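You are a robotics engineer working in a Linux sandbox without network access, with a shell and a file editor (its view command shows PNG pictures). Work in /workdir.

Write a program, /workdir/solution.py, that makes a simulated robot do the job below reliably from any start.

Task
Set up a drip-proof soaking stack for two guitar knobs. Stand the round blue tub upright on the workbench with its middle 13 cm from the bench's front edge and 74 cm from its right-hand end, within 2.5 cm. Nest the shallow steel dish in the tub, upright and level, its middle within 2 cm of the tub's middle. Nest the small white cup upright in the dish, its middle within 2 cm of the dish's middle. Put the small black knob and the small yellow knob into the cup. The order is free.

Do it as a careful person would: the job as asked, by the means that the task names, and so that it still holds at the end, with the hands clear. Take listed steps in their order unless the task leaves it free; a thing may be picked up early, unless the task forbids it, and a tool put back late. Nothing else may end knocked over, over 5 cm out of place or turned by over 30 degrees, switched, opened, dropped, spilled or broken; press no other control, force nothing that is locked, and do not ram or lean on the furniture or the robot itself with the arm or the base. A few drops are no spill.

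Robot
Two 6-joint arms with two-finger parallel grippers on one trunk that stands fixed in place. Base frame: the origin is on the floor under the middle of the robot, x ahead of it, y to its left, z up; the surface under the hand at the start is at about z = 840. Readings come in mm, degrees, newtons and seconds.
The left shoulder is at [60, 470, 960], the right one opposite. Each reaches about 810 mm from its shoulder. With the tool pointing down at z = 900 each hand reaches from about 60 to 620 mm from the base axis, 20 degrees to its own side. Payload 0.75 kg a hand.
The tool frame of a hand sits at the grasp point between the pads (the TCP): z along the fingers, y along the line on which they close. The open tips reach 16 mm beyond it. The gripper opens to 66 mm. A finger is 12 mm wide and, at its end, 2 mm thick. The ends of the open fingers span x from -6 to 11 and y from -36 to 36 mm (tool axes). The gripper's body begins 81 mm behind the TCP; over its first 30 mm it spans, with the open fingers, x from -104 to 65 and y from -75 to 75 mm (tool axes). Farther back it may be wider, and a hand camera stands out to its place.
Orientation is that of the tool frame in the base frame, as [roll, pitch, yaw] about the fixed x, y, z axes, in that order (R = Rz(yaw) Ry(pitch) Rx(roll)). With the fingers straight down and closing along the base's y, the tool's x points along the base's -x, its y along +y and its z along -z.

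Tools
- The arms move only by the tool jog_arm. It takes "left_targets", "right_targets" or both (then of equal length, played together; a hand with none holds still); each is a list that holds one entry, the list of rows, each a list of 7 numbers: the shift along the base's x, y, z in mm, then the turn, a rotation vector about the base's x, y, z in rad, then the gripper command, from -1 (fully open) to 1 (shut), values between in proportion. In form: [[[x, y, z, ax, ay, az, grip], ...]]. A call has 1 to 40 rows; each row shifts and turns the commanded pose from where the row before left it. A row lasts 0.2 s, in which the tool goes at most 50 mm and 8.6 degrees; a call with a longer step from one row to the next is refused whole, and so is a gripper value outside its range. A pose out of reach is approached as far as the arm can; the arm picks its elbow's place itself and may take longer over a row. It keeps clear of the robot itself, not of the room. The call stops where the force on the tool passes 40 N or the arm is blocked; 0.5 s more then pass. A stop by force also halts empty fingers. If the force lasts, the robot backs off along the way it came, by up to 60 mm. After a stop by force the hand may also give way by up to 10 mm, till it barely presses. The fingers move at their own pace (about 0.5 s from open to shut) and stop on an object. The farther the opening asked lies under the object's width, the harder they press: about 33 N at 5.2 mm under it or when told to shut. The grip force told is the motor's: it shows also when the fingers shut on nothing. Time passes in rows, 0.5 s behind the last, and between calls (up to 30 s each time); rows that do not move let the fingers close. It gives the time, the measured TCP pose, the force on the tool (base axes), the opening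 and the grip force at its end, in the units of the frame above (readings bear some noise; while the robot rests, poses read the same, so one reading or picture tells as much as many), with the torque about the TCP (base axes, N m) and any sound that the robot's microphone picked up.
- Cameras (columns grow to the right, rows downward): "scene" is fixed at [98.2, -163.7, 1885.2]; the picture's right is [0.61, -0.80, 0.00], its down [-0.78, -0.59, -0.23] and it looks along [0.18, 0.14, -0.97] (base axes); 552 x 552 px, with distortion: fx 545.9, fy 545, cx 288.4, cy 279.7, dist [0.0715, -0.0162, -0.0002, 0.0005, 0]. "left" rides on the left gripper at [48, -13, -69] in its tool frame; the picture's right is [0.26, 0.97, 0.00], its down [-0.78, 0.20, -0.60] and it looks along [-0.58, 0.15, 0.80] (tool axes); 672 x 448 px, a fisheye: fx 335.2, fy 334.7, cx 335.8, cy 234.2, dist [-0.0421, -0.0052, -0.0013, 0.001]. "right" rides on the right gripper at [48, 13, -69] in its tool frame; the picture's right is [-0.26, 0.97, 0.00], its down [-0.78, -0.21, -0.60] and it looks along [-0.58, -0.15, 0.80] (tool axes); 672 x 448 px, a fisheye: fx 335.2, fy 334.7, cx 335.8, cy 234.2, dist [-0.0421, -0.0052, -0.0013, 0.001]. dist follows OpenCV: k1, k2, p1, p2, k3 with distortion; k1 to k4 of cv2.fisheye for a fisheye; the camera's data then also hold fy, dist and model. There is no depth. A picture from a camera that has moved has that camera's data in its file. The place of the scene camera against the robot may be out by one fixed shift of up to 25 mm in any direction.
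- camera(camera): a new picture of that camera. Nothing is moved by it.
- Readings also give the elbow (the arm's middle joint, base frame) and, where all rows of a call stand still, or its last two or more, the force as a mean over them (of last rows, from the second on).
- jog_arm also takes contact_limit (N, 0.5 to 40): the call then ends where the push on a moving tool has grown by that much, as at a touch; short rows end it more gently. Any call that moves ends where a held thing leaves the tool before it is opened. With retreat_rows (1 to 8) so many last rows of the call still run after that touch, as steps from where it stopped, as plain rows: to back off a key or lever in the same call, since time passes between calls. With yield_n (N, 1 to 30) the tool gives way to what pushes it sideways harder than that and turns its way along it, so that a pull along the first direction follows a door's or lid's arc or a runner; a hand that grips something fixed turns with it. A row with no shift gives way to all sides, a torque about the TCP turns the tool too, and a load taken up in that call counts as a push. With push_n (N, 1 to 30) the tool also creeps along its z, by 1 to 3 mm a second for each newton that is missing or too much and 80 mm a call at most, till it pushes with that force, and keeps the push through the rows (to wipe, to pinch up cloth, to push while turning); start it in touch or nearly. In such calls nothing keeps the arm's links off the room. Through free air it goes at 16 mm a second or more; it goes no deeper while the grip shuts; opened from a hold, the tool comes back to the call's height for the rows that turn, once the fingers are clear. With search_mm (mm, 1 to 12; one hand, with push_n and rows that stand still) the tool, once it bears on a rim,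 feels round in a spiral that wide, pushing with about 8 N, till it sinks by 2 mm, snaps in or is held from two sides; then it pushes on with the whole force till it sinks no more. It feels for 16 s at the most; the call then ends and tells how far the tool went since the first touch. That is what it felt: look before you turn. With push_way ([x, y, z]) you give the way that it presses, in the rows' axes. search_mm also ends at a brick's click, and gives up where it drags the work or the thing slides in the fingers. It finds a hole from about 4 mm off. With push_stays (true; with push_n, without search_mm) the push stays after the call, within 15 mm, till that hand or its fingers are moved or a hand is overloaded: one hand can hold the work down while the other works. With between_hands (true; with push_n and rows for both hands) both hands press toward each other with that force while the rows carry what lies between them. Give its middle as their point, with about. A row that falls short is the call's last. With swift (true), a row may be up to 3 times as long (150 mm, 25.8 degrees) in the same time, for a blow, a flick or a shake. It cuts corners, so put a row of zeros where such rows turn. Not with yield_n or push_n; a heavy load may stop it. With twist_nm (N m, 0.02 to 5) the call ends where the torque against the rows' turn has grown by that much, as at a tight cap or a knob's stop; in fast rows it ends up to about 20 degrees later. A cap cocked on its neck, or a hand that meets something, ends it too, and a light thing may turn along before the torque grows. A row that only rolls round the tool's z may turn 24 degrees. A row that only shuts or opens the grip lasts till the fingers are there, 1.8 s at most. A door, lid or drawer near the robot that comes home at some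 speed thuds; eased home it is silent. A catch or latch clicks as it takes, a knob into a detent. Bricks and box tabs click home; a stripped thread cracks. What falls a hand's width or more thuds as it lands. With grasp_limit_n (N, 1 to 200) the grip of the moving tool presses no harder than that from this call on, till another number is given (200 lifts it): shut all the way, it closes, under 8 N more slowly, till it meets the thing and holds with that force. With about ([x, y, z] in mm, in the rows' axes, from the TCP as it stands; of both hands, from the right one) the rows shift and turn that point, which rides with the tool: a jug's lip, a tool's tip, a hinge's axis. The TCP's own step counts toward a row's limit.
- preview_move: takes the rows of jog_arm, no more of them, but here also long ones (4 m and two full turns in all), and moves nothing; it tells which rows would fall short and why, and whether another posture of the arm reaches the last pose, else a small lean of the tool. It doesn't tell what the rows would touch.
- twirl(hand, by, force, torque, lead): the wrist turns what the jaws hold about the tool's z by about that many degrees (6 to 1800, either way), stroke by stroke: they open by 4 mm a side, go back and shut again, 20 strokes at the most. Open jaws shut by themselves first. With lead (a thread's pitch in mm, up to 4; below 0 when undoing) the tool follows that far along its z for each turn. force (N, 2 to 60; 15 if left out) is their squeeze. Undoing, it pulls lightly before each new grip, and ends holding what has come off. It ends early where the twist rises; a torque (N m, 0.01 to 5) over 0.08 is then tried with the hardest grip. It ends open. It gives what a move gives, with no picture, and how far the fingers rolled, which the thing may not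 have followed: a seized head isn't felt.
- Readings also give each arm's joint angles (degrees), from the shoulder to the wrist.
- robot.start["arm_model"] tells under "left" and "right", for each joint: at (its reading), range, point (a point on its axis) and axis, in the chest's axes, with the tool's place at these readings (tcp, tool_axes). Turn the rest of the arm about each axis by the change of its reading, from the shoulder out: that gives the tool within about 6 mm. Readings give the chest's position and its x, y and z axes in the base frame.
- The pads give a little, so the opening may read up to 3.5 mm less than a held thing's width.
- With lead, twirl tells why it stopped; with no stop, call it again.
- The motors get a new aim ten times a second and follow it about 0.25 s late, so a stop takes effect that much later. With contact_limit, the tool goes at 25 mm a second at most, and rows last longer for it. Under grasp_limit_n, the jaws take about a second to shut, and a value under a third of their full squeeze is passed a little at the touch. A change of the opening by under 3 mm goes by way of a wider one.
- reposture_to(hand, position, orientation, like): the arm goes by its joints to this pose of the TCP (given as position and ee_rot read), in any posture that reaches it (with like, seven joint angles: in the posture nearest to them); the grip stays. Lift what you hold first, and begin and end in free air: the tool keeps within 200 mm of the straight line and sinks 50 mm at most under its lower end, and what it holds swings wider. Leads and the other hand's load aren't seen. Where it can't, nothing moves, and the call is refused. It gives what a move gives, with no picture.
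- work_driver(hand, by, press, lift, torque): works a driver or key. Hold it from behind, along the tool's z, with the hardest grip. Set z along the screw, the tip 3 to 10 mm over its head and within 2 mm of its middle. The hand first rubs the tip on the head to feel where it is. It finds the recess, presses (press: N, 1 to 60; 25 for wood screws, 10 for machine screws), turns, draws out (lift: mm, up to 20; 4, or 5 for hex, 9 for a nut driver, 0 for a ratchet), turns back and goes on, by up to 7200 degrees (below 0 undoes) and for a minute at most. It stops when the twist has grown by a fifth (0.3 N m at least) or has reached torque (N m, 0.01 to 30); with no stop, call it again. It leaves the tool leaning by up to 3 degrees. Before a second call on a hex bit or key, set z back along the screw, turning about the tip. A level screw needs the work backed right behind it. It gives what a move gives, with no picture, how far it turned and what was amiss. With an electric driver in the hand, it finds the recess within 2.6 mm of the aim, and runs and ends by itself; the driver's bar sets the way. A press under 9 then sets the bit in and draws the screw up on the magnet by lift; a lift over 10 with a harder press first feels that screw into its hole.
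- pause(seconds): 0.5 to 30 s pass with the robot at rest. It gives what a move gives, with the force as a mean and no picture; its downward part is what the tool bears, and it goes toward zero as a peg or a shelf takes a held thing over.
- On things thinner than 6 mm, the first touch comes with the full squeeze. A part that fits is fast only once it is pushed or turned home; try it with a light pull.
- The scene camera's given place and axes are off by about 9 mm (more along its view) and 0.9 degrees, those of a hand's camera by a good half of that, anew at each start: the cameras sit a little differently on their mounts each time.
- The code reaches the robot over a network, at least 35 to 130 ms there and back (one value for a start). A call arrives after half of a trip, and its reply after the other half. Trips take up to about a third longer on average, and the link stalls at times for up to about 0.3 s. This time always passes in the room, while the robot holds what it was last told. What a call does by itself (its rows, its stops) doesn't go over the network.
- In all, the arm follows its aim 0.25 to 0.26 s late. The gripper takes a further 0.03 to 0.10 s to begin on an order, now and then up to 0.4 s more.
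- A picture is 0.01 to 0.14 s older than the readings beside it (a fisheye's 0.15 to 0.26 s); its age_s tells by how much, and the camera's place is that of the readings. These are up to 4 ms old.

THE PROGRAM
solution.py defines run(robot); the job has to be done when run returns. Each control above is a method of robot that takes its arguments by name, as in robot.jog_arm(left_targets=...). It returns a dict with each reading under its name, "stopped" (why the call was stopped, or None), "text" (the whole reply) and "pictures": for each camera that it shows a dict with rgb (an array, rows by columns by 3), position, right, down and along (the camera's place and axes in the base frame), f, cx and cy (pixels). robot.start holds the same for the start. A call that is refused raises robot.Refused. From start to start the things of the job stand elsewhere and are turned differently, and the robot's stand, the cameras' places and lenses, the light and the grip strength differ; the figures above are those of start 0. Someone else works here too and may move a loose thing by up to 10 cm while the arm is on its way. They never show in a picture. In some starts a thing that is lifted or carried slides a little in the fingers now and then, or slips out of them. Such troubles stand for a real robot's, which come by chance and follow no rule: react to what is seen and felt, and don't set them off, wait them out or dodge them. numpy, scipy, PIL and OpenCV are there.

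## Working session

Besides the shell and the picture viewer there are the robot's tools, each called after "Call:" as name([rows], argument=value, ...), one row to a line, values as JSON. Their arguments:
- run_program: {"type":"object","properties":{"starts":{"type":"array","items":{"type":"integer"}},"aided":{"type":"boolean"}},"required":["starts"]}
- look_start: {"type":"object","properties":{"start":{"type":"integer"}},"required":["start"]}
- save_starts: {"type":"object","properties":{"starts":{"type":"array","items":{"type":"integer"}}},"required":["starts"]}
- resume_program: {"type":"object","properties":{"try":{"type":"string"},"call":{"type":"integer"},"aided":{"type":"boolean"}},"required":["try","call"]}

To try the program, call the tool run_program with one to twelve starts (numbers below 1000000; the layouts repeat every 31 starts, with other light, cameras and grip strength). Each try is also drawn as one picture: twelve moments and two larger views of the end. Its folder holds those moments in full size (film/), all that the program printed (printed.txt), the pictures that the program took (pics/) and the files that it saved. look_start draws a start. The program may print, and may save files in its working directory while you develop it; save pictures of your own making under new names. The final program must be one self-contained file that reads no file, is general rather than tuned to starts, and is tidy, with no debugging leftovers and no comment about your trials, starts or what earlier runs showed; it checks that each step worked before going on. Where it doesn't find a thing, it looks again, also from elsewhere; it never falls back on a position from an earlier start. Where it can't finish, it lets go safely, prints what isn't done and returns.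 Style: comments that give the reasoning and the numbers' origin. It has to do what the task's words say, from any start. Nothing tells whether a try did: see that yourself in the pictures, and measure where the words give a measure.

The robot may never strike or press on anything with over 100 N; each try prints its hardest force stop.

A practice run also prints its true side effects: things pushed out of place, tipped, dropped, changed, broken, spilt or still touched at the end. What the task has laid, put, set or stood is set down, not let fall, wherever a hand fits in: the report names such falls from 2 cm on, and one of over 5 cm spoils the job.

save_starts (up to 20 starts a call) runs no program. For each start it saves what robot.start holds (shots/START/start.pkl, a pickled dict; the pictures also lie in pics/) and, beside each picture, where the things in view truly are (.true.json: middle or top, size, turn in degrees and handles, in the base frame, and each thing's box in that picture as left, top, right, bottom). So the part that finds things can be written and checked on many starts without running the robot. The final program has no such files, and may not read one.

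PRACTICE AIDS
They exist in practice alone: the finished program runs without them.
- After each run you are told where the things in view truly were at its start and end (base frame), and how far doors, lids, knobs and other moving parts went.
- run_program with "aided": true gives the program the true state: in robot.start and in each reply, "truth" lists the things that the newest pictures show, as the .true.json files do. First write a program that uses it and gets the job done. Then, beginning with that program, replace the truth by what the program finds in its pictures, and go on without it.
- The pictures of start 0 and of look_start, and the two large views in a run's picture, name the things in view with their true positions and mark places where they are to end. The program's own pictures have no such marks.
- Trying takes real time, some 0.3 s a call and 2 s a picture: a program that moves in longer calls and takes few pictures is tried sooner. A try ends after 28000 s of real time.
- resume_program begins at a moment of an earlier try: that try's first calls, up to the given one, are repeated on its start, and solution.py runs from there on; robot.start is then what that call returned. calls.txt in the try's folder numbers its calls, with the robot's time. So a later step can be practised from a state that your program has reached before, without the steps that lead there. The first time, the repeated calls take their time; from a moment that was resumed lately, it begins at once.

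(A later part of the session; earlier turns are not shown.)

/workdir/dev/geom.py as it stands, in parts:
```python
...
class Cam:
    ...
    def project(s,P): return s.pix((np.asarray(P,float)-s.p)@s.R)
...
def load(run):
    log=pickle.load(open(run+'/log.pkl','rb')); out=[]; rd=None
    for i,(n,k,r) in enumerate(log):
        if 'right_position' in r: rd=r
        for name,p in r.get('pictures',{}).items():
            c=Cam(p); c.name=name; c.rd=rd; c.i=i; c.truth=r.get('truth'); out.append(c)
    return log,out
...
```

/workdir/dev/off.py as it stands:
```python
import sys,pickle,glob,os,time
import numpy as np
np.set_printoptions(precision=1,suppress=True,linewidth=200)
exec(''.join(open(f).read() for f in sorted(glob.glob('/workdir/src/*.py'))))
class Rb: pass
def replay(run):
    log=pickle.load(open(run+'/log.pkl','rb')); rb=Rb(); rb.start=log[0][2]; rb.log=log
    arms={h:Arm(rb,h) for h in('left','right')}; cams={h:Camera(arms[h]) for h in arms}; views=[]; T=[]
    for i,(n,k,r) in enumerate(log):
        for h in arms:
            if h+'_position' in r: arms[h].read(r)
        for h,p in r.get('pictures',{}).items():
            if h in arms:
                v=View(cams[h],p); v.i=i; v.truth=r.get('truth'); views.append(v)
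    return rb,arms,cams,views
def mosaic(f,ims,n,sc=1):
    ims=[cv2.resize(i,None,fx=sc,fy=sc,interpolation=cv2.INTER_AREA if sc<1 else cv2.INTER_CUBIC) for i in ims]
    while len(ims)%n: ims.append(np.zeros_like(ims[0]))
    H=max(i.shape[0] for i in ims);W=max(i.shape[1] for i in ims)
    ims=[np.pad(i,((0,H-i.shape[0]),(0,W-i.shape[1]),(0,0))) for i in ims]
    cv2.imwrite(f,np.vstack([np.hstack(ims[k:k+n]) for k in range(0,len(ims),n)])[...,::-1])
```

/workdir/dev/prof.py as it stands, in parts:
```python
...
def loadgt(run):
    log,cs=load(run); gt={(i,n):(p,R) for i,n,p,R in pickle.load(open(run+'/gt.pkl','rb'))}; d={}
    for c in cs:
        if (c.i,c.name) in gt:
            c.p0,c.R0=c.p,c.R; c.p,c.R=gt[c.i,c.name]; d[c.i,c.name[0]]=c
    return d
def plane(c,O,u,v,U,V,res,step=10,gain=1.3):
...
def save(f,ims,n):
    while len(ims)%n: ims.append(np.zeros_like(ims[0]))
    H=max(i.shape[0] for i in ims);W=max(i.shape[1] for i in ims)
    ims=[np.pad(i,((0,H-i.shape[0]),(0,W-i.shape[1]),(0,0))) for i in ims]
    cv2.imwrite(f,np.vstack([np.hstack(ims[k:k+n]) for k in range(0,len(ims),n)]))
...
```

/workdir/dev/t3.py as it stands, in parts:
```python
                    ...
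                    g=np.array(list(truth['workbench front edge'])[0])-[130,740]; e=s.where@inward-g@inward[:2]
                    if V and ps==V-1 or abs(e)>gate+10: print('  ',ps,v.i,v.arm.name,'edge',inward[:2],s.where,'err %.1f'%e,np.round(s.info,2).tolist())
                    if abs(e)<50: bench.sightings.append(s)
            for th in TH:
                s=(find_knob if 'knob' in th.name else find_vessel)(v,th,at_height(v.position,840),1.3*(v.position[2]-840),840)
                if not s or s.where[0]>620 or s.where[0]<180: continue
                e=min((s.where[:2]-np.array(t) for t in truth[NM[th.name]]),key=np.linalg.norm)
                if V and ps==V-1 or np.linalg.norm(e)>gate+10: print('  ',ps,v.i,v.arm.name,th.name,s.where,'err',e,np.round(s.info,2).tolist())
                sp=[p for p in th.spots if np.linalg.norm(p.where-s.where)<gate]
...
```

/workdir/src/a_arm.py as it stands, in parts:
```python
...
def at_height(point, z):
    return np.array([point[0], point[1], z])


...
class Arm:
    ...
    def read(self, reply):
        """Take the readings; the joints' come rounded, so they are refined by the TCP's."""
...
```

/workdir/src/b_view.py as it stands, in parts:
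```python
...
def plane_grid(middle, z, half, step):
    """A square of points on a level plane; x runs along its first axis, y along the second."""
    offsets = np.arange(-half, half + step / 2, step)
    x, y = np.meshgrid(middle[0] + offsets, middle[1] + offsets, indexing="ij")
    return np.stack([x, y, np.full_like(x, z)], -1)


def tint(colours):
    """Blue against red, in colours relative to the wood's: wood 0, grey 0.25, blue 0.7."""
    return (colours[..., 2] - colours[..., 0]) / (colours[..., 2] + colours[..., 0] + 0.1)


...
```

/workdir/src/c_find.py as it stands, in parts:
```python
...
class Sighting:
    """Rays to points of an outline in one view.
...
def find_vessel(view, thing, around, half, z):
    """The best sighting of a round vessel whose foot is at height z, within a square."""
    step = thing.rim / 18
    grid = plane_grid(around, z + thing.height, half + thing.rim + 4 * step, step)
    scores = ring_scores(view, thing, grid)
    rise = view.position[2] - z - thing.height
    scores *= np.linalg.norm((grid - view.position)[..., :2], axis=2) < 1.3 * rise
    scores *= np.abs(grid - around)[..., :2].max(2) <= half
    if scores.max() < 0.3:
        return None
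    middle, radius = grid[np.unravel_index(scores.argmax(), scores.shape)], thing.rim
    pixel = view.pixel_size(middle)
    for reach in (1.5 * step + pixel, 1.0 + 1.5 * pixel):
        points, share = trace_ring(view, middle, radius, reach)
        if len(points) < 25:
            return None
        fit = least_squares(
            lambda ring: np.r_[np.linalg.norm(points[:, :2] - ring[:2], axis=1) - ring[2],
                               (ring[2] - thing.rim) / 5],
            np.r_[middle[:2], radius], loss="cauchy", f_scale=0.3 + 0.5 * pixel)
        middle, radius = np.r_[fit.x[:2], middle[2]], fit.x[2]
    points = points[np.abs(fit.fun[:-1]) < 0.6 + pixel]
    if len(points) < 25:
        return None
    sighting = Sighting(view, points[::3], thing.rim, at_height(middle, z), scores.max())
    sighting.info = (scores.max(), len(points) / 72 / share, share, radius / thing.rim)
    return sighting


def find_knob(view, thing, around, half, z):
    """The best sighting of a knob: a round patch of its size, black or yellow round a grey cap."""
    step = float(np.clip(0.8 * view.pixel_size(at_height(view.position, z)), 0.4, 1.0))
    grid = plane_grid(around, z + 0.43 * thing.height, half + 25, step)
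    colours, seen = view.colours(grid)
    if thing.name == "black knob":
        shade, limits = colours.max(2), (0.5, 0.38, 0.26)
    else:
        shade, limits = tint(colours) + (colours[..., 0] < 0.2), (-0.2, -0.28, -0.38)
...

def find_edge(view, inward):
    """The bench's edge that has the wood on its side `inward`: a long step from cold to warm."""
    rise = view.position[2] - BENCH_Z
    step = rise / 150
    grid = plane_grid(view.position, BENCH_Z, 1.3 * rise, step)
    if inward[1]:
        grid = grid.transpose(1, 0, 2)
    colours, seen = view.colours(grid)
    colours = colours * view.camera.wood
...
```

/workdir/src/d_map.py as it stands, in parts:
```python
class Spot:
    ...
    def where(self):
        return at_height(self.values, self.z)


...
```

View /workdir/dev/m1.png

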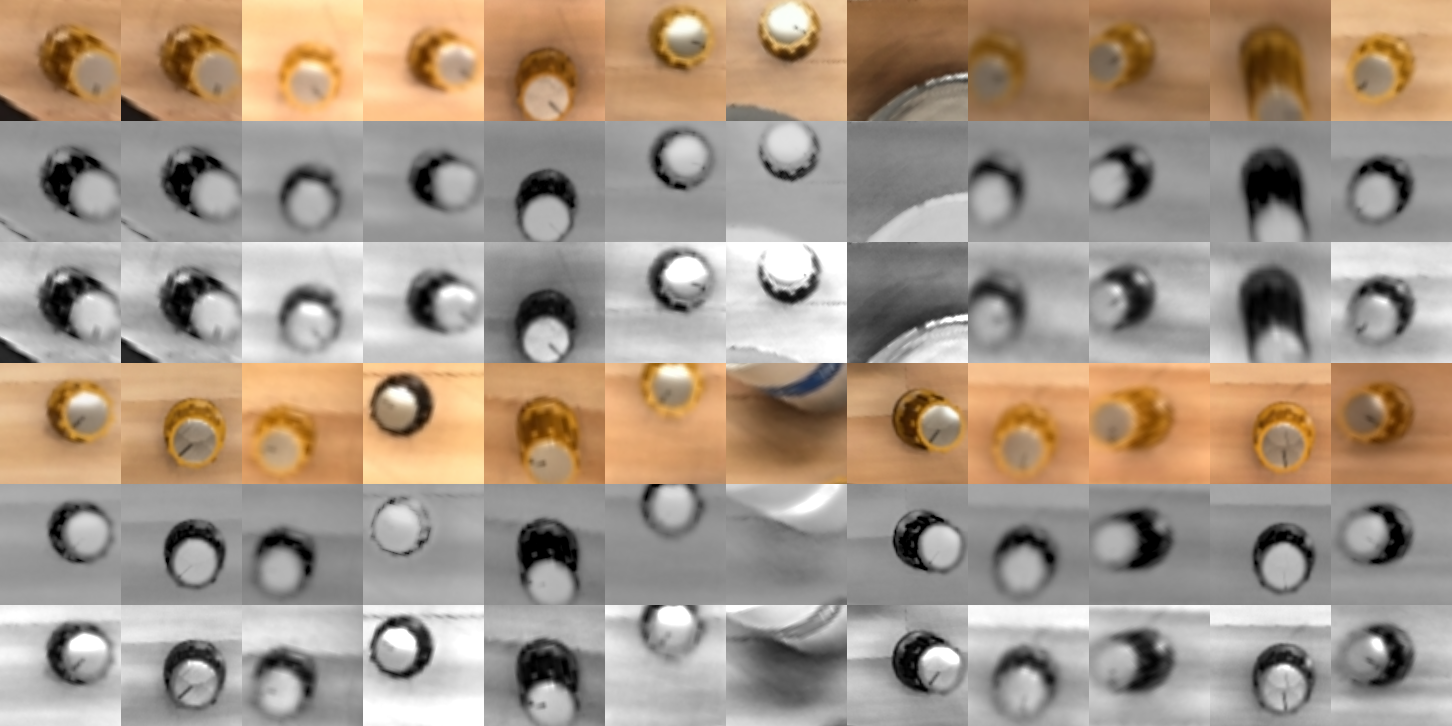

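```bash
cd /workdir/dev; export OMP_NUM_THREADS=1 OPENBLAS_NUM_THREADS=1; python3 - <<'EOF'
s=open('../src/c_find.py').read()
a=s.index('def find_knob'); b=s.index('def find_edge')
s=s[:a]+'''def knob_body(thing, colours, ground=np.ones(3), strict=1.0):
    """Where colours are those of a knob's plastic, against a ground of the given colour."""
    if thing.name == "black knob":
        return colours.max(-1) < 0.5 / strict * ground.max()
    return (tint(colours) < min(tint(ground), 0) - 0.18 * strict) & (colours[..., 0] > 0.15)


def measure_knob(view, thing, near, z):
    """A sighting of the knob whose body shows at `near`, if its patch has a knob's size."""
    step = 0.5
    grid = plane_grid(near, z + 0.45 * thing.height, 30, step)
    colours, seen = view.colours(grid)
    if seen.mean() < 0.5:
        return None
    ground = np.median(colours[seen], 0)
    # Seen at a slant, the round patch of 23.5 mm is drawn out by the knob's height.
    slant = np.linalg.norm((near - view.position)[:2]) / (view.position - near)[2]
    due = np.array([23.5, 23.5 + 9 * slant * min(slant, 1) ** 0.5])
    cap = np.abs(tint(colours) - tint(ground) - 0.5) < 0.42
    closing = cv2.getStructuringElement(cv2.MORPH_ELLIPSE, (7, 7))
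    # Shadows or glare next to the knob may join its patch: then try stricter limits.
    for strict, with_cap in ((1.0, True), (1.5, True), (1.0, False), (1.5, False)):
        body = knob_body(thing, colours, ground, strict) & seen
        patch = cv2.morphologyEx((body | cap & with_cap).astype(np.uint8), cv2.MORPH_CLOSE, closing)
        _, labels = cv2.connectedComponents(patch | ~seen)
        central = labels[30:-30, 30:-30][body[30:-30, 30:-30]]
        if not len(central):
            continue
        patch = labels == np.bincount(central).argmax()
        hull = cv2.convexHull(cv2.findNonZero(patch.astype(np.uint8)))
        moments = cv2.moments(hull)
        misfit = np.abs(np.log((np.sort(cv2.minAreaRect(hull)[1]) + 1) * step / due)).max()
        roundness = 4 * np.pi * moments["m00"] / max(cv2.arcLength(hull, True), 1) ** 2
        filled = patch.sum() / max(moments["m00"], 1)
        if misfit < 0.2 and roundness > 0.88 and filled > (0.8 if with_cap else 0.45) and (
                seen[patch].all() and body[patch].sum() * step ** 2 > 100):
            middle = grid[0, 0] + step / moments["m00"] * np.array([moments["m01"], moments["m10"], 0])
            sighting = Sighting(view, np.array([middle, middle]), 0.0, at_height(middle, z),
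                                1 - misfit - 0.3 * (not with_cap), np.eye(2))
            sighting.info = (misfit, roundness, filled, body[patch].sum() * step ** 2, slant, strict, with_cap)
            return sighting
    return None


def find_knob(view, thing, around, half, z):
    """Sightings of what looks like this knob, within a square."""
    step = 1.0
    grid = plane_grid(around, z + 0.45 * thing.height, half + 15, step)
    colours, seen = view.colours(grid)
    seen &= np.linalg.norm((grid - view.position)[..., :2], axis=2) < 1.1 * (view.position[2] - z)
    body = (knob_body(thing, colours, strict=1.5) & seen).astype(np.uint8)
    body = cv2.morphologyEx(body, cv2.MORPH_CLOSE, np.ones((5, 5), np.uint8))
    _, _, boxes, _ = cv2.connectedComponentsWithStats(body)
    found = [measure_knob(view, thing, grid[top + height // 2, left + width // 2], z)
             for left, top, width, height, area in boxes[1:]
             if area > 40 and max(width, height) < 45]
    return [sighting for sighting in found if sighting]


'''+s[b:]
s=s.replace('''    if scores.max() < 0.3:
        return None''','''    if scores.max() < 0.42:
        return None''')
open('../src/c_find.py','w').write(s)
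s=open('t3.py').read()
s=s.replace('''                s=(find_knob if 'knob' in th.name else find_vessel)(v,th,at_height(v.position,840),1.3*(v.position[2]-840),840)
                if not s or s.where[0]>620 or s.where[0]<180: continue
''','''              ss=(find_knob if 'knob' in th.name else find_vessel)(v,th,at_height(v.position,840),1.1*(v.position[2]-840),840)
              for s in (ss if isinstance(ss,list) else [ss]):
                if not s or s.where[0]>bench.values[0]+370 or s.where[0]<bench.values[0]-20: continue
''').replace("if abs(e)<50:","if abs(e)<80:").replace("abs(e)>gate+10","abs(e)>gate+30").replace("np.linalg.norm(e)>gate+10","np.linalg.norm(e)>gate+20")
open('t3.py','w').write(s)
EOF
(python3 t3.py ../runs/007_start{1,4,7,10} ../runs/006_start3 > r1.txt &  python3 t3.py ../runs/007_start{12,17,21,26} ../runs/006_start6 > r2.txt; wait); cat r1.txt r2.txt
```

```text
   0 20 left cup [500.8 224.8 840. ] err [252.8 473.8] [0.61, 0.66, 0.57, 1.22]
   1 0 left cup [ 247.5 -210.3  840. ] err [-0.5 38.7] [0.43, 0.87, 0.43, 0.81]
   1 20 left dish [538.9 195.3 840. ] err [174.9 406.3] [0.51, 0.76, 0.47, 0.92]
   1 20 left cup [508.2 213.1 840. ] err [260.2 462.1] [0.55, 0.63, 0.6, 1.13]
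   2 0 left cup [ 248.2 -209.3  840. ] err [ 0.2 39.7] [0.44, 0.88, 0.44, 0.79]
   2 26 right cup [ 373.9 -225.5  840. ] err [125.9  23.5] [0.48, 1.0, 1.0, 1.13]
007_start1 56s yaw 0.18 goal [4.7 5.8] tub 3 [-3.7 -7.5] chi 2 | dis 10 [-5.7 -3.8] chi 6 | cup 7 [-5.2 -3. ] chi 8 | cup 1 [-9.4 29.5] chi 9 | cup 1 [119.6  17.3] chi 17 | bla 7 [-6.2 -2. ] chi 0 | yel 6 [-4.9 -3.9] chi 2 | edge chi [6 0 0 0 0 2 0 0 0 1 0 0 0 0]
   0 6 right cup [ 342.8 -290.3  840. ] err [  82.8 -112.3] [0.56, 0.47, 1.0, 1.18]
   0 14 left yellow knob [517.7 325.5 840. ] err [243.7 579.5] [0.04, 0.91, 0.77, 430.25, 0.86, 1.0, 0.0]
   0 20 left cup [503.1 231.8 840. ] err [243.1 409.8] [0.63, 0.81, 0.44, 1.28]
   1 6 right cup [ 343.8 -283.2  840. ] err [  83.8 -105.2] [0.55, 0.57, 1.0, 1.22]
   1 14 left yellow knob [522.3 317.7 840. ] err [248.3 571.7] [0.08, 0.91, 0.76, 436.5, 0.87, 1.0, 0.0]
   1 16 left dish [528.7 174.7 840. ] err [174.7 414.7] [0.56, 0.63, 0.6, 0.89]
   1 20 left cup [520.3 217.5 840. ] err [260.3 395.5] [0.55, 0.86, 0.4, 1.56]
   2 6 right cup [ 342.5 -284.1  840. ] err [  82.5 -106.1] [0.56, 0.39, 1.0, 1.18]
   2 14 left dish [532.1 184.5 840. ] err [178.1 424.5] [0.58, 0.58, 0.67, 0.84]
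   2 14 left yellow knob [522.4 317.2 840. ] err [248.4 571.2] [0.08, 0.91, 0.76, 435.25, 0.86, 1.0, 0.0]
   2 16 left dish [530.1 174.7 840. ] err [176.1 414.7] [0.58, 0.58, 0.6, 0.88]
   2 25 right cup [ 362.4 -256.2  840. ] err [102.4 -78.2] [0.53, 1.0, 1.0, 1.12]
007_start4 56s yaw -0.24 goal [5.4 7.1] tub 3 [-4.9 -6.2] chi 3 | dis 9 [-5.6 -4.3] chi 9 | dis 1 [170.8 427.1] chi 32 | dis 1 [169.9 401.3] chi 16 | cup 6 [-5.4 -4.8] chi 4 | cup 1 [  75.2 -115.2] chi 14 | cup 1 [ 98.3 -85.6] chi 15 | bla 9 [-5.  -4.2] chi 0 | yel 5 [-4.5 -2.2] chi 1 | yel 1 [243.  564.7] chi 0 | edge chi [2 0 0 0 0 5 1 0 0 0 0 0 0 0 1 1]
   0 0 left yellow knob [517.3 326.2 840. ] err [296.3 774.2] [0.14, 0.88, 0.65, 274.25, 0.63, 1.0, 0.0]
   0 18 left yellow knob [518.4 267.9 840. ] err [297.4 715.9] [0.01, 0.89, 0.56, 240.0, 0.74, 1.0, 0.0]
   0 20 left dish [544.9 153.4 840. ] err [159.9 414.4] [0.53, 0.69, 0.5, 0.95]
   0 20 left cup [512.5 174.3 840. ] err [280.5 444.3] [0.5, 0.56, 0.67, 1.08]
   1 0 left yellow knob [518.8 320.2 840. ] err [297.8 768.2] [0.12, 0.89, 0.63, 276.0, 0.65, 1.0, 0.0]
   1 18 left yellow knob [519.9 263.1 840. ] err [298.9 711.1] [0.05, 0.9, 0.56, 238.5, 0.75, 1.0, 0.0]
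   1 20 left dish [540.9 147.  840. ] err [155.9 408. ] [0.54, 0.76, 0.51, 0.94]
   1 20 left cup [508.2 169.5 840. ] err [276.2 439.5] [0.5, 0.55, 0.65, 1.06]
   2 20 left cup [508.9 169.2 840. ] err [276.9 439.2] [0.5, 0.55, 0.68, 1.07]
   2 24 right cup [ 393.1 -280.7  840. ] err [161.1 -10.7] [0.58, 1.0, 1.0, 1.11]
007_start7 53s yaw 0.08 goal [5.2 2.6] tub 4 [-5.1  0.6] chi 6 | dis 7 [-6.  -4.7] chi 8 | cup 6 [-5.  -4.3] chi 13 | cup 1 [269.3 439.1] chi 2 | cup 1 [155.3 -13.1] chi 12 | bla 6 [-4.2 -2.6] chi 0 | yel 4 [-4.7 -1.5] chi 0 | edge chi [0 1 0 1 3 0 0 0 0 0 0 0]
   2 25 right cup [ 414.1 -214.3  840. ] err [143.1 103.7] [0.61, 1.0, 1.0, 1.09]
007_start10 54s yaw -0.22 goal [1.  5.5] tub 5 [-5.1 -5.9] chi 2 | dis 5 [-6.  -1.6] chi 5 | cup 4 [-5.1 -0.5] chi 4 | cup 1 [142.2  98.8] chi 10 | cup 2 [-4.   0.5] chi 9 | bla 6 [-4.5  0.2] chi 1 | yel 3 [-6.8  0.2] chi 1 | edge chi [1 0 0 0 0 0 9 0 0 0 0 1 0 0 1]
   0 2 left cup [530.1 206.  840. ] err [285.1 459. ] [0.56, 1.0, 0.47, 1.38]
   0 26 right cup [ 357.9 -250.9  840. ] err [112.9   2.1] [0.53, 0.93, 1.0, 1.11]
   1 2 left dish [523.4 179.9 840. ] err [167.4 420.9] [0.47, 0.84, 0.43, 0.86]
   1 2 left cup [507.8 196.9 840. ] err [262.8 449.9] [0.61, 0.92, 0.5, 1.3]
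   1 4 left dish [527.8 185.3 840. ] err [171.8 426.3] [0.53, 0.61, 0.57, 0.84]
   1 26 right cup [ 360.3 -251.9  840. ] err [115.3   1.1] [0.58, 0.9, 1.0, 1.09]
   2 2 left cup [509.8 193.7 840. ] err [264.8 446.7] [0.6, 0.94, 0.5, 1.31]
   2 26 right cup [ 360.3 -253.1  840. ] err [115.3  -0.1] [0.59, 0.9, 1.0, 1.09]
   2 42 right cup [ 371.7 -264.4  840. ] err [126.7 -11.4] [0.49, 1.0, 0.35, 1.09]
006_start3 52s yaw 0.39 goal [2.6 0.9] tub 3 [-3.8 -3.3] chi 7 | dis 7 [-6.  -2.9] chi 4 | cup 1 [262.2 450.5] chi 32 | cup 5 [-5.8 -2.5] chi 5 | cup 1 [109.9  -1.6] chi 8 | cup 1 [121.9 -12.3] chi 3 | bla 3 [-4.9 -0.8] chi 0 | yel 6 [-7.2 -1.6] chi 0 | edge chi [2 0 0 2 0 0 1 0]
   1 14 left yellow knob [519.  310.4 840. ] err [282.  633.4] [0.11, 0.89, 0.51, 233.75, 0.8, 1.0, 0.0]
   2 24 right cup [ 396.3 -247.6  840. ] err [120.3 -19.6] [0.48, 1.0, 1.0, 1.12]
007_start12 57s yaw 0.26 goal [2.4 3.1] tub 5 [-4.1 -6. ] chi 3 | dis 6 [-5.9 -4.1] chi 6 | cup 7 [-5.3 -3.6] chi 7 | cup 1 [116.4 -23.4] chi 14 | bla 5 [-4.4 -3.8] chi 0 | yel 6 [-5.7 -2.1] chi 1 | edge chi [1 1 0 0 2 0 0 0 0 1 0 0 0 0]
   0 14 left dish [586.5 176.  840. ] err [152.5 421. ] [0.64, 0.71, 0.58, 0.92]
   1 14 left dish [575.8 186.4 840. ] err [141.8 431.4] [0.59, 0.64, 0.58, 0.9]
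   1 16 left cup [554.3 187.5 840. ] err [239.3 438.5] [0.57, 0.68, 0.56, 1.25]
   2 14 left dish [574.3 184.9 840. ] err [140.3 429.9] [0.59, 0.66, 0.57, 0.89]
   2 16 left cup [552.8 188.4 840. ] err [237.8 439.4] [0.59, 0.64, 0.58, 1.22]
   2 25 right cup [ 434.9 -260.8  840. ] err [119.9  -9.8] [0.53, 1.0, 1.0, 1.11]
007_start17 59s yaw -0.04 goal [-0.6 -0.1] tub 5 [-4.7 -2.7] chi 3 | dis 7 [-6.3  1.3] chi 11 | dis 1 [142.6 433.4] chi 27 | dis 1 [-11.5   2.8] chi 45 | cup 6 [-5.1  1.9] chi 5 | cup 1 [239.  444.7] chi 9 | cup 1 [119.5  -9.6] chi 12 | bla 7 [-5.2  2.7] chi 0 | yel 7 [-6.9  2.9] chi 1 | edge chi [2 0 0 0 0 0 0 0 1]
   0 6 right cup [ 372.1 -351.8  840. ] err [140.1 -20.8] [0.46, 0.35, 1.0, 1.15]
   0 10 right cup [ 360.9 -404.   840. ] err [128.9 -73. ] [0.59, 0.64, 0.54, 1.03]
   0 16 left cup [511.7 141.  840. ] err [279.7 472. ] [0.6, 1.0, 0.43, 1.32]
   0 20 left dish [548.8 133.8 840. ] err [166.8 427.8] [0.58, 0.69, 0.58, 0.95]
   0 20 left cup [520.  157.6 840. ] err [288.  488.6] [0.45, 0.54, 0.75, 1.2]
   1 16 left cup [507.9 143.6 840. ] err [275.9 474.6] [0.6, 1.0, 0.43, 1.32]
   1 20 left dish [540.9 140.1 840. ] err [158.9 434.1] [0.55, 0.7, 0.56, 0.95]
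   1 20 left cup [512.6 161.5 840. ] err [280.6 492.5] [0.47, 0.51, 0.74, 1.2]
   2 16 left cup [507.  145.2 840. ] err [275.  476.2] [0.61, 1.0, 0.43, 1.29]
   2 20 left dish [538.4 145.9 840. ] err [156.4 439.9] [0.51, 0.65, 0.56, 0.94]
   2 20 left cup [510.5 166.1 840. ] err [278.5 497.1] [0.47, 0.54, 0.72, 1.21]
   2 27 right cup [ 385.7 -313.7  840. ] err [153.7  17.3] [0.62, 1.0, 1.0, 1.08]
007_start21 56s yaw 0.11 goal [2.4 6.4] tub 5 [-4.5 -5.9] chi 6 | dis 8 [-6.2 -5.3] chi 7 | dis 1 [157.7 434.3] chi 3 | cup 6 [-4.9 -4.7] chi 12 | cup 1 [275.8 474.4] chi 25 | cup 1 [272.2 492. ] chi 9 | cup 1 [150.6  10.7] chi 7 | bla 6 [-5.6 -3.6] chi 1 | yel 6 [-5.4 -5. ] chi 4 | edge chi [0 0 1 0 0 2 1 0 0 0 2 0 0]
   0 0 left dish [502.5  97.1 840. ] err [121.5 378.1] [0.69, 0.65, 0.64, 0.99]
   0 0 left yellow knob [501.5 296.8 840. ] err [ 97.5 707.8] [0.07, 0.9, 0.55, 263.25, 0.68, 1.0, 0.0]
   0 14 left yellow knob [573.4  74.4 840. ] err [169.4 485.4] [0.11, 0.9, 0.82, 249.75, 0.81, 1.0, 1.0]
   0 18 left yellow knob [575.9  79.3 840. ] err [171.9 490.3] [0.15, 0.9, 0.89, 263.25, 1.01, 1.0, 1.0]
   0 20 left dish [515.7 128.2 840. ] err [134.7 409.2] [0.46, 0.55, 0.68, 0.96]
   1 0 left dish [535.2 125.9 840. ] err [154.2 406.9] [0.64, 0.7, 0.64, 0.91]
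   1 0 left yellow knob [525.9 318.3 840. ] err [121.9 729.3] [0.07, 0.89, 0.56, 267.5, 0.69, 1.0, 0.0]
   2 0 left yellow knob [523.3 316.2 840. ] err [119.3 727.2] [0.09, 0.88, 0.56, 267.25, 0.69, 1.0, 0.0]
   2 20 left dish [546.4 146.5 840. ] err [165.4 427.5] [0.51, 0.56, 0.67, 1.02]
007_start26 55s yaw -0.01 goal [4.4 5.4] tub 3 [-4.1 -3. ] chi 2 | dis 8 [-5.9 -5.7] chi 4 | dis 1 [158.6 424.8] chi 1 | cup 7 [-5.3 -4.5] chi 4 | bla 5 [-5.2 -3.2] chi 1 | yel 8 [-7.1 -4. ] chi 1 | yel 1 [111.8 724.7] chi 0 | edge chi [2 0 0 0 2 0 0 0 1 0 0 0]
   0 2 left dish [589.7 225.2 840. ] err [145.7 405.2] [0.51, 0.47, 0.83, 0.94]
   0 26 right cup [ 452.4 -197.1  840. ] err [161.4 -70.1] [0.65, 0.83, 1.0, 1.06]
   1 2 left dish [583.3 218.9 840. ] err [139.3 398.9] [0.51, 0.48, 0.83, 0.94]
   1 26 right cup [ 450.3 -197.1  840. ] err [159.3 -70.1] [0.66, 0.83, 1.0, 1.06]
   2 0 left dish [352.5 333.1 840. ] err [-91.5 513.1] [0.57, 0.62, 0.56, 1.03]
   2 2 left dish [583.3 220.2 840. ] err [139.3 400.2] [0.5, 0.43, 0.83, 0.93]
   2 26 right cup [ 450.5 -197.6  840. ] err [159.5 -70.6] [0.66, 0.83, 1.0, 1.06]
006_start6 51s yaw -0.29 goal [  6.7 -50.7] tub 3 [-5.7 48.2] chi 3 | dis 6 [-5.8 45.7] chi 9 | dis 1 [-101.8  562.2] chi 4 | dis 1 [131.6 449.5] chi 11 | cup 6 [-4.3 45.7] chi 7 | cup 1 [153.1 -20.1] chi 5 | bla 4 [-4.9 47. ] chi 0 | yel 5 [-5.9 47.2] chi 2 | edge chi [0 0 0 0 1 1 1]
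```

```bash
cd /workdir/dev; export OMP_NUM_THREADS=1 OPENBLAS_NUM_THREADS=1; python3 - <<'EOF'
from off import *
log=pickle.load(open('../runs/007_start10/log.pkl','rb'))
for i,(n,k,r) in enumerate(log):
    c=[t['centre'] for t in r.get('truth',[]) if t['name']=='dosing cup']
    if i>19 or c: print(i,n[:3],r.get('t'),r.get('right_position'),c)
EOF
python3 - <<'EOF'
from prof import *
d=loadgt('../runs/005_start0'); ims=[]; X,Y,Z=np.eye(3)
for k,c in d.items():
    for y in (c.p[1]+20,):
        g=c.project(np.array([245,y,840.]))
        if 30<g[0]<640 and 10<g[1]<200 and len(ims)<8:
            print(k,c.p,'slant',np.degrees(np.arctan2(c.p[0]-245,c.p[2]-840)).round()); ims.append(plane(c,[245,y,840],X,Y,(-25,35),(-20,20),0.2,5))
save('m1.png',ims,4)
EOF
```

```text
0 sta 0.0 [285.1, -305.8, 1184.6] [[271.0, -318.0, 868.0]]
1 jog 3.1 [371.0, -204.3, 1049.3] [[271.0, -318.0, 868.0]]
2 cam None None [[271.0, -318.0, 868.0]]
3 jog 10.2 [332.6, -249.3, 1048.3] [[271.0, -318.0, 868.0]]
4 cam None None [[271.0, -318.0, 868.0]]
5 jog 13.1 [328.2, -446.8, 1048.5] [[271.0, -318.0, 868.0]]
6 cam None None [[271.0, -318.0, 868.0]]
7 jog 19.9 [307.9, -330.0, 1064.3] [[271.0, -318.0, 868.0]]
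8 cam None None [[271.0, -318.0, 868.0]]
9 jog 24.0 [336.6, -663.3, 1072.8] [[271.0, -318.0, 868.0]]
10 cam None None [[271.0, -318.0, 868.0]]
11 jog 29.2 [341.2, -601.3, 1058.2] [[271.0, -318.0, 868.0]]
12 cam None None [[271.0, -318.0, 868.0]]
13 jog 37.0 [340.3, -601.0, 1058.0] [[271.0, -318.0, 868.0]]
14 cam None None [[271.0, -318.0, 868.0]]
15 jog 42.0 [340.0, -600.8, 1058.1] [[271.0, -318.0, 868.0]]
16 cam None None [[271.0, -318.0, 868.0]]
17 jog 46.9 [339.9, -600.7, 1058.4] [[271.0, -318.0, 868.0]]
18 cam None None [[271.0, -318.0, 868.0]]
19 jog 50.3 [339.8, -600.5, 1058.6] [[271.0, -318.0, 868.0]]
20 cam None None [[271.0, -318.0, 868.0]]
21 jog 59.4 [415.6, -232.8, 1004.4] [[271.0, -318.0, 868.0]]
22 jog 61.4 [419.1, -217.7, 1001.1] [[271.0, -318.0, 868.0]]
23 jog 63.0 [420.5, -217.2, 953.2] [[271.0, -318.0, 868.0]]
24 jog 64.3 [422.0, -217.2, 956.4] [[271.0, -318.0, 868.0]]
25 cam None None [[271.0, -318.0, 868.0]]
26 jog 69.5 [254.1, -331.4, 1015.1] [[271.0, -318.0, 868.0]]
27 jog 71.4 [253.7, -329.9, 954.7] [[301.0, -387.0, 868.0]]
28 jog 72.6 [253.1, -329.9, 956.7] [[301.0, -387.0, 868.0]]
29 cam None None [[301.0, -387.0, 868.0]]
30 jog 75.4 [422.5, -378.0, 1001.8] [[301.0, -387.0, 868.0]]
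31 jog 77.1 [424.8, -377.5, 958.3] [[301.0, -387.0, 868.0]]
32 jog 78.3 [423.8, -377.4, 956.1] [[301.0, -387.0, 868.0]]
33 cam None None [[301.0, -387.0, 868.0]]
34 jog 81.3 [228.2, -415.2, 1010.4] [[301.0, -387.0, 868.0]]
35 jog 82.9 [227.6, -417.7, 956.0] [[301.0, -387.0, 868.0]]
36 cam None None [[301.0, -387.0, 868.0]]
(18, 'r') [ 282.47 -330.25 1001.89] slant 13.0
(20, 'r') [ 282.52 -280.15 1020.17] slant 12.0
(22, 'r') [ 282.   -230.31 1018.9 ] slant 12.0
(24, 'r') [ 384.2  -228.41  998.71] slant 41.0
(26, 'r') [ 386.78 -306.27  989.85] slant 43.0
(30, 'r') [ 385.37 -358.53 1012.12] slant 39.0
```

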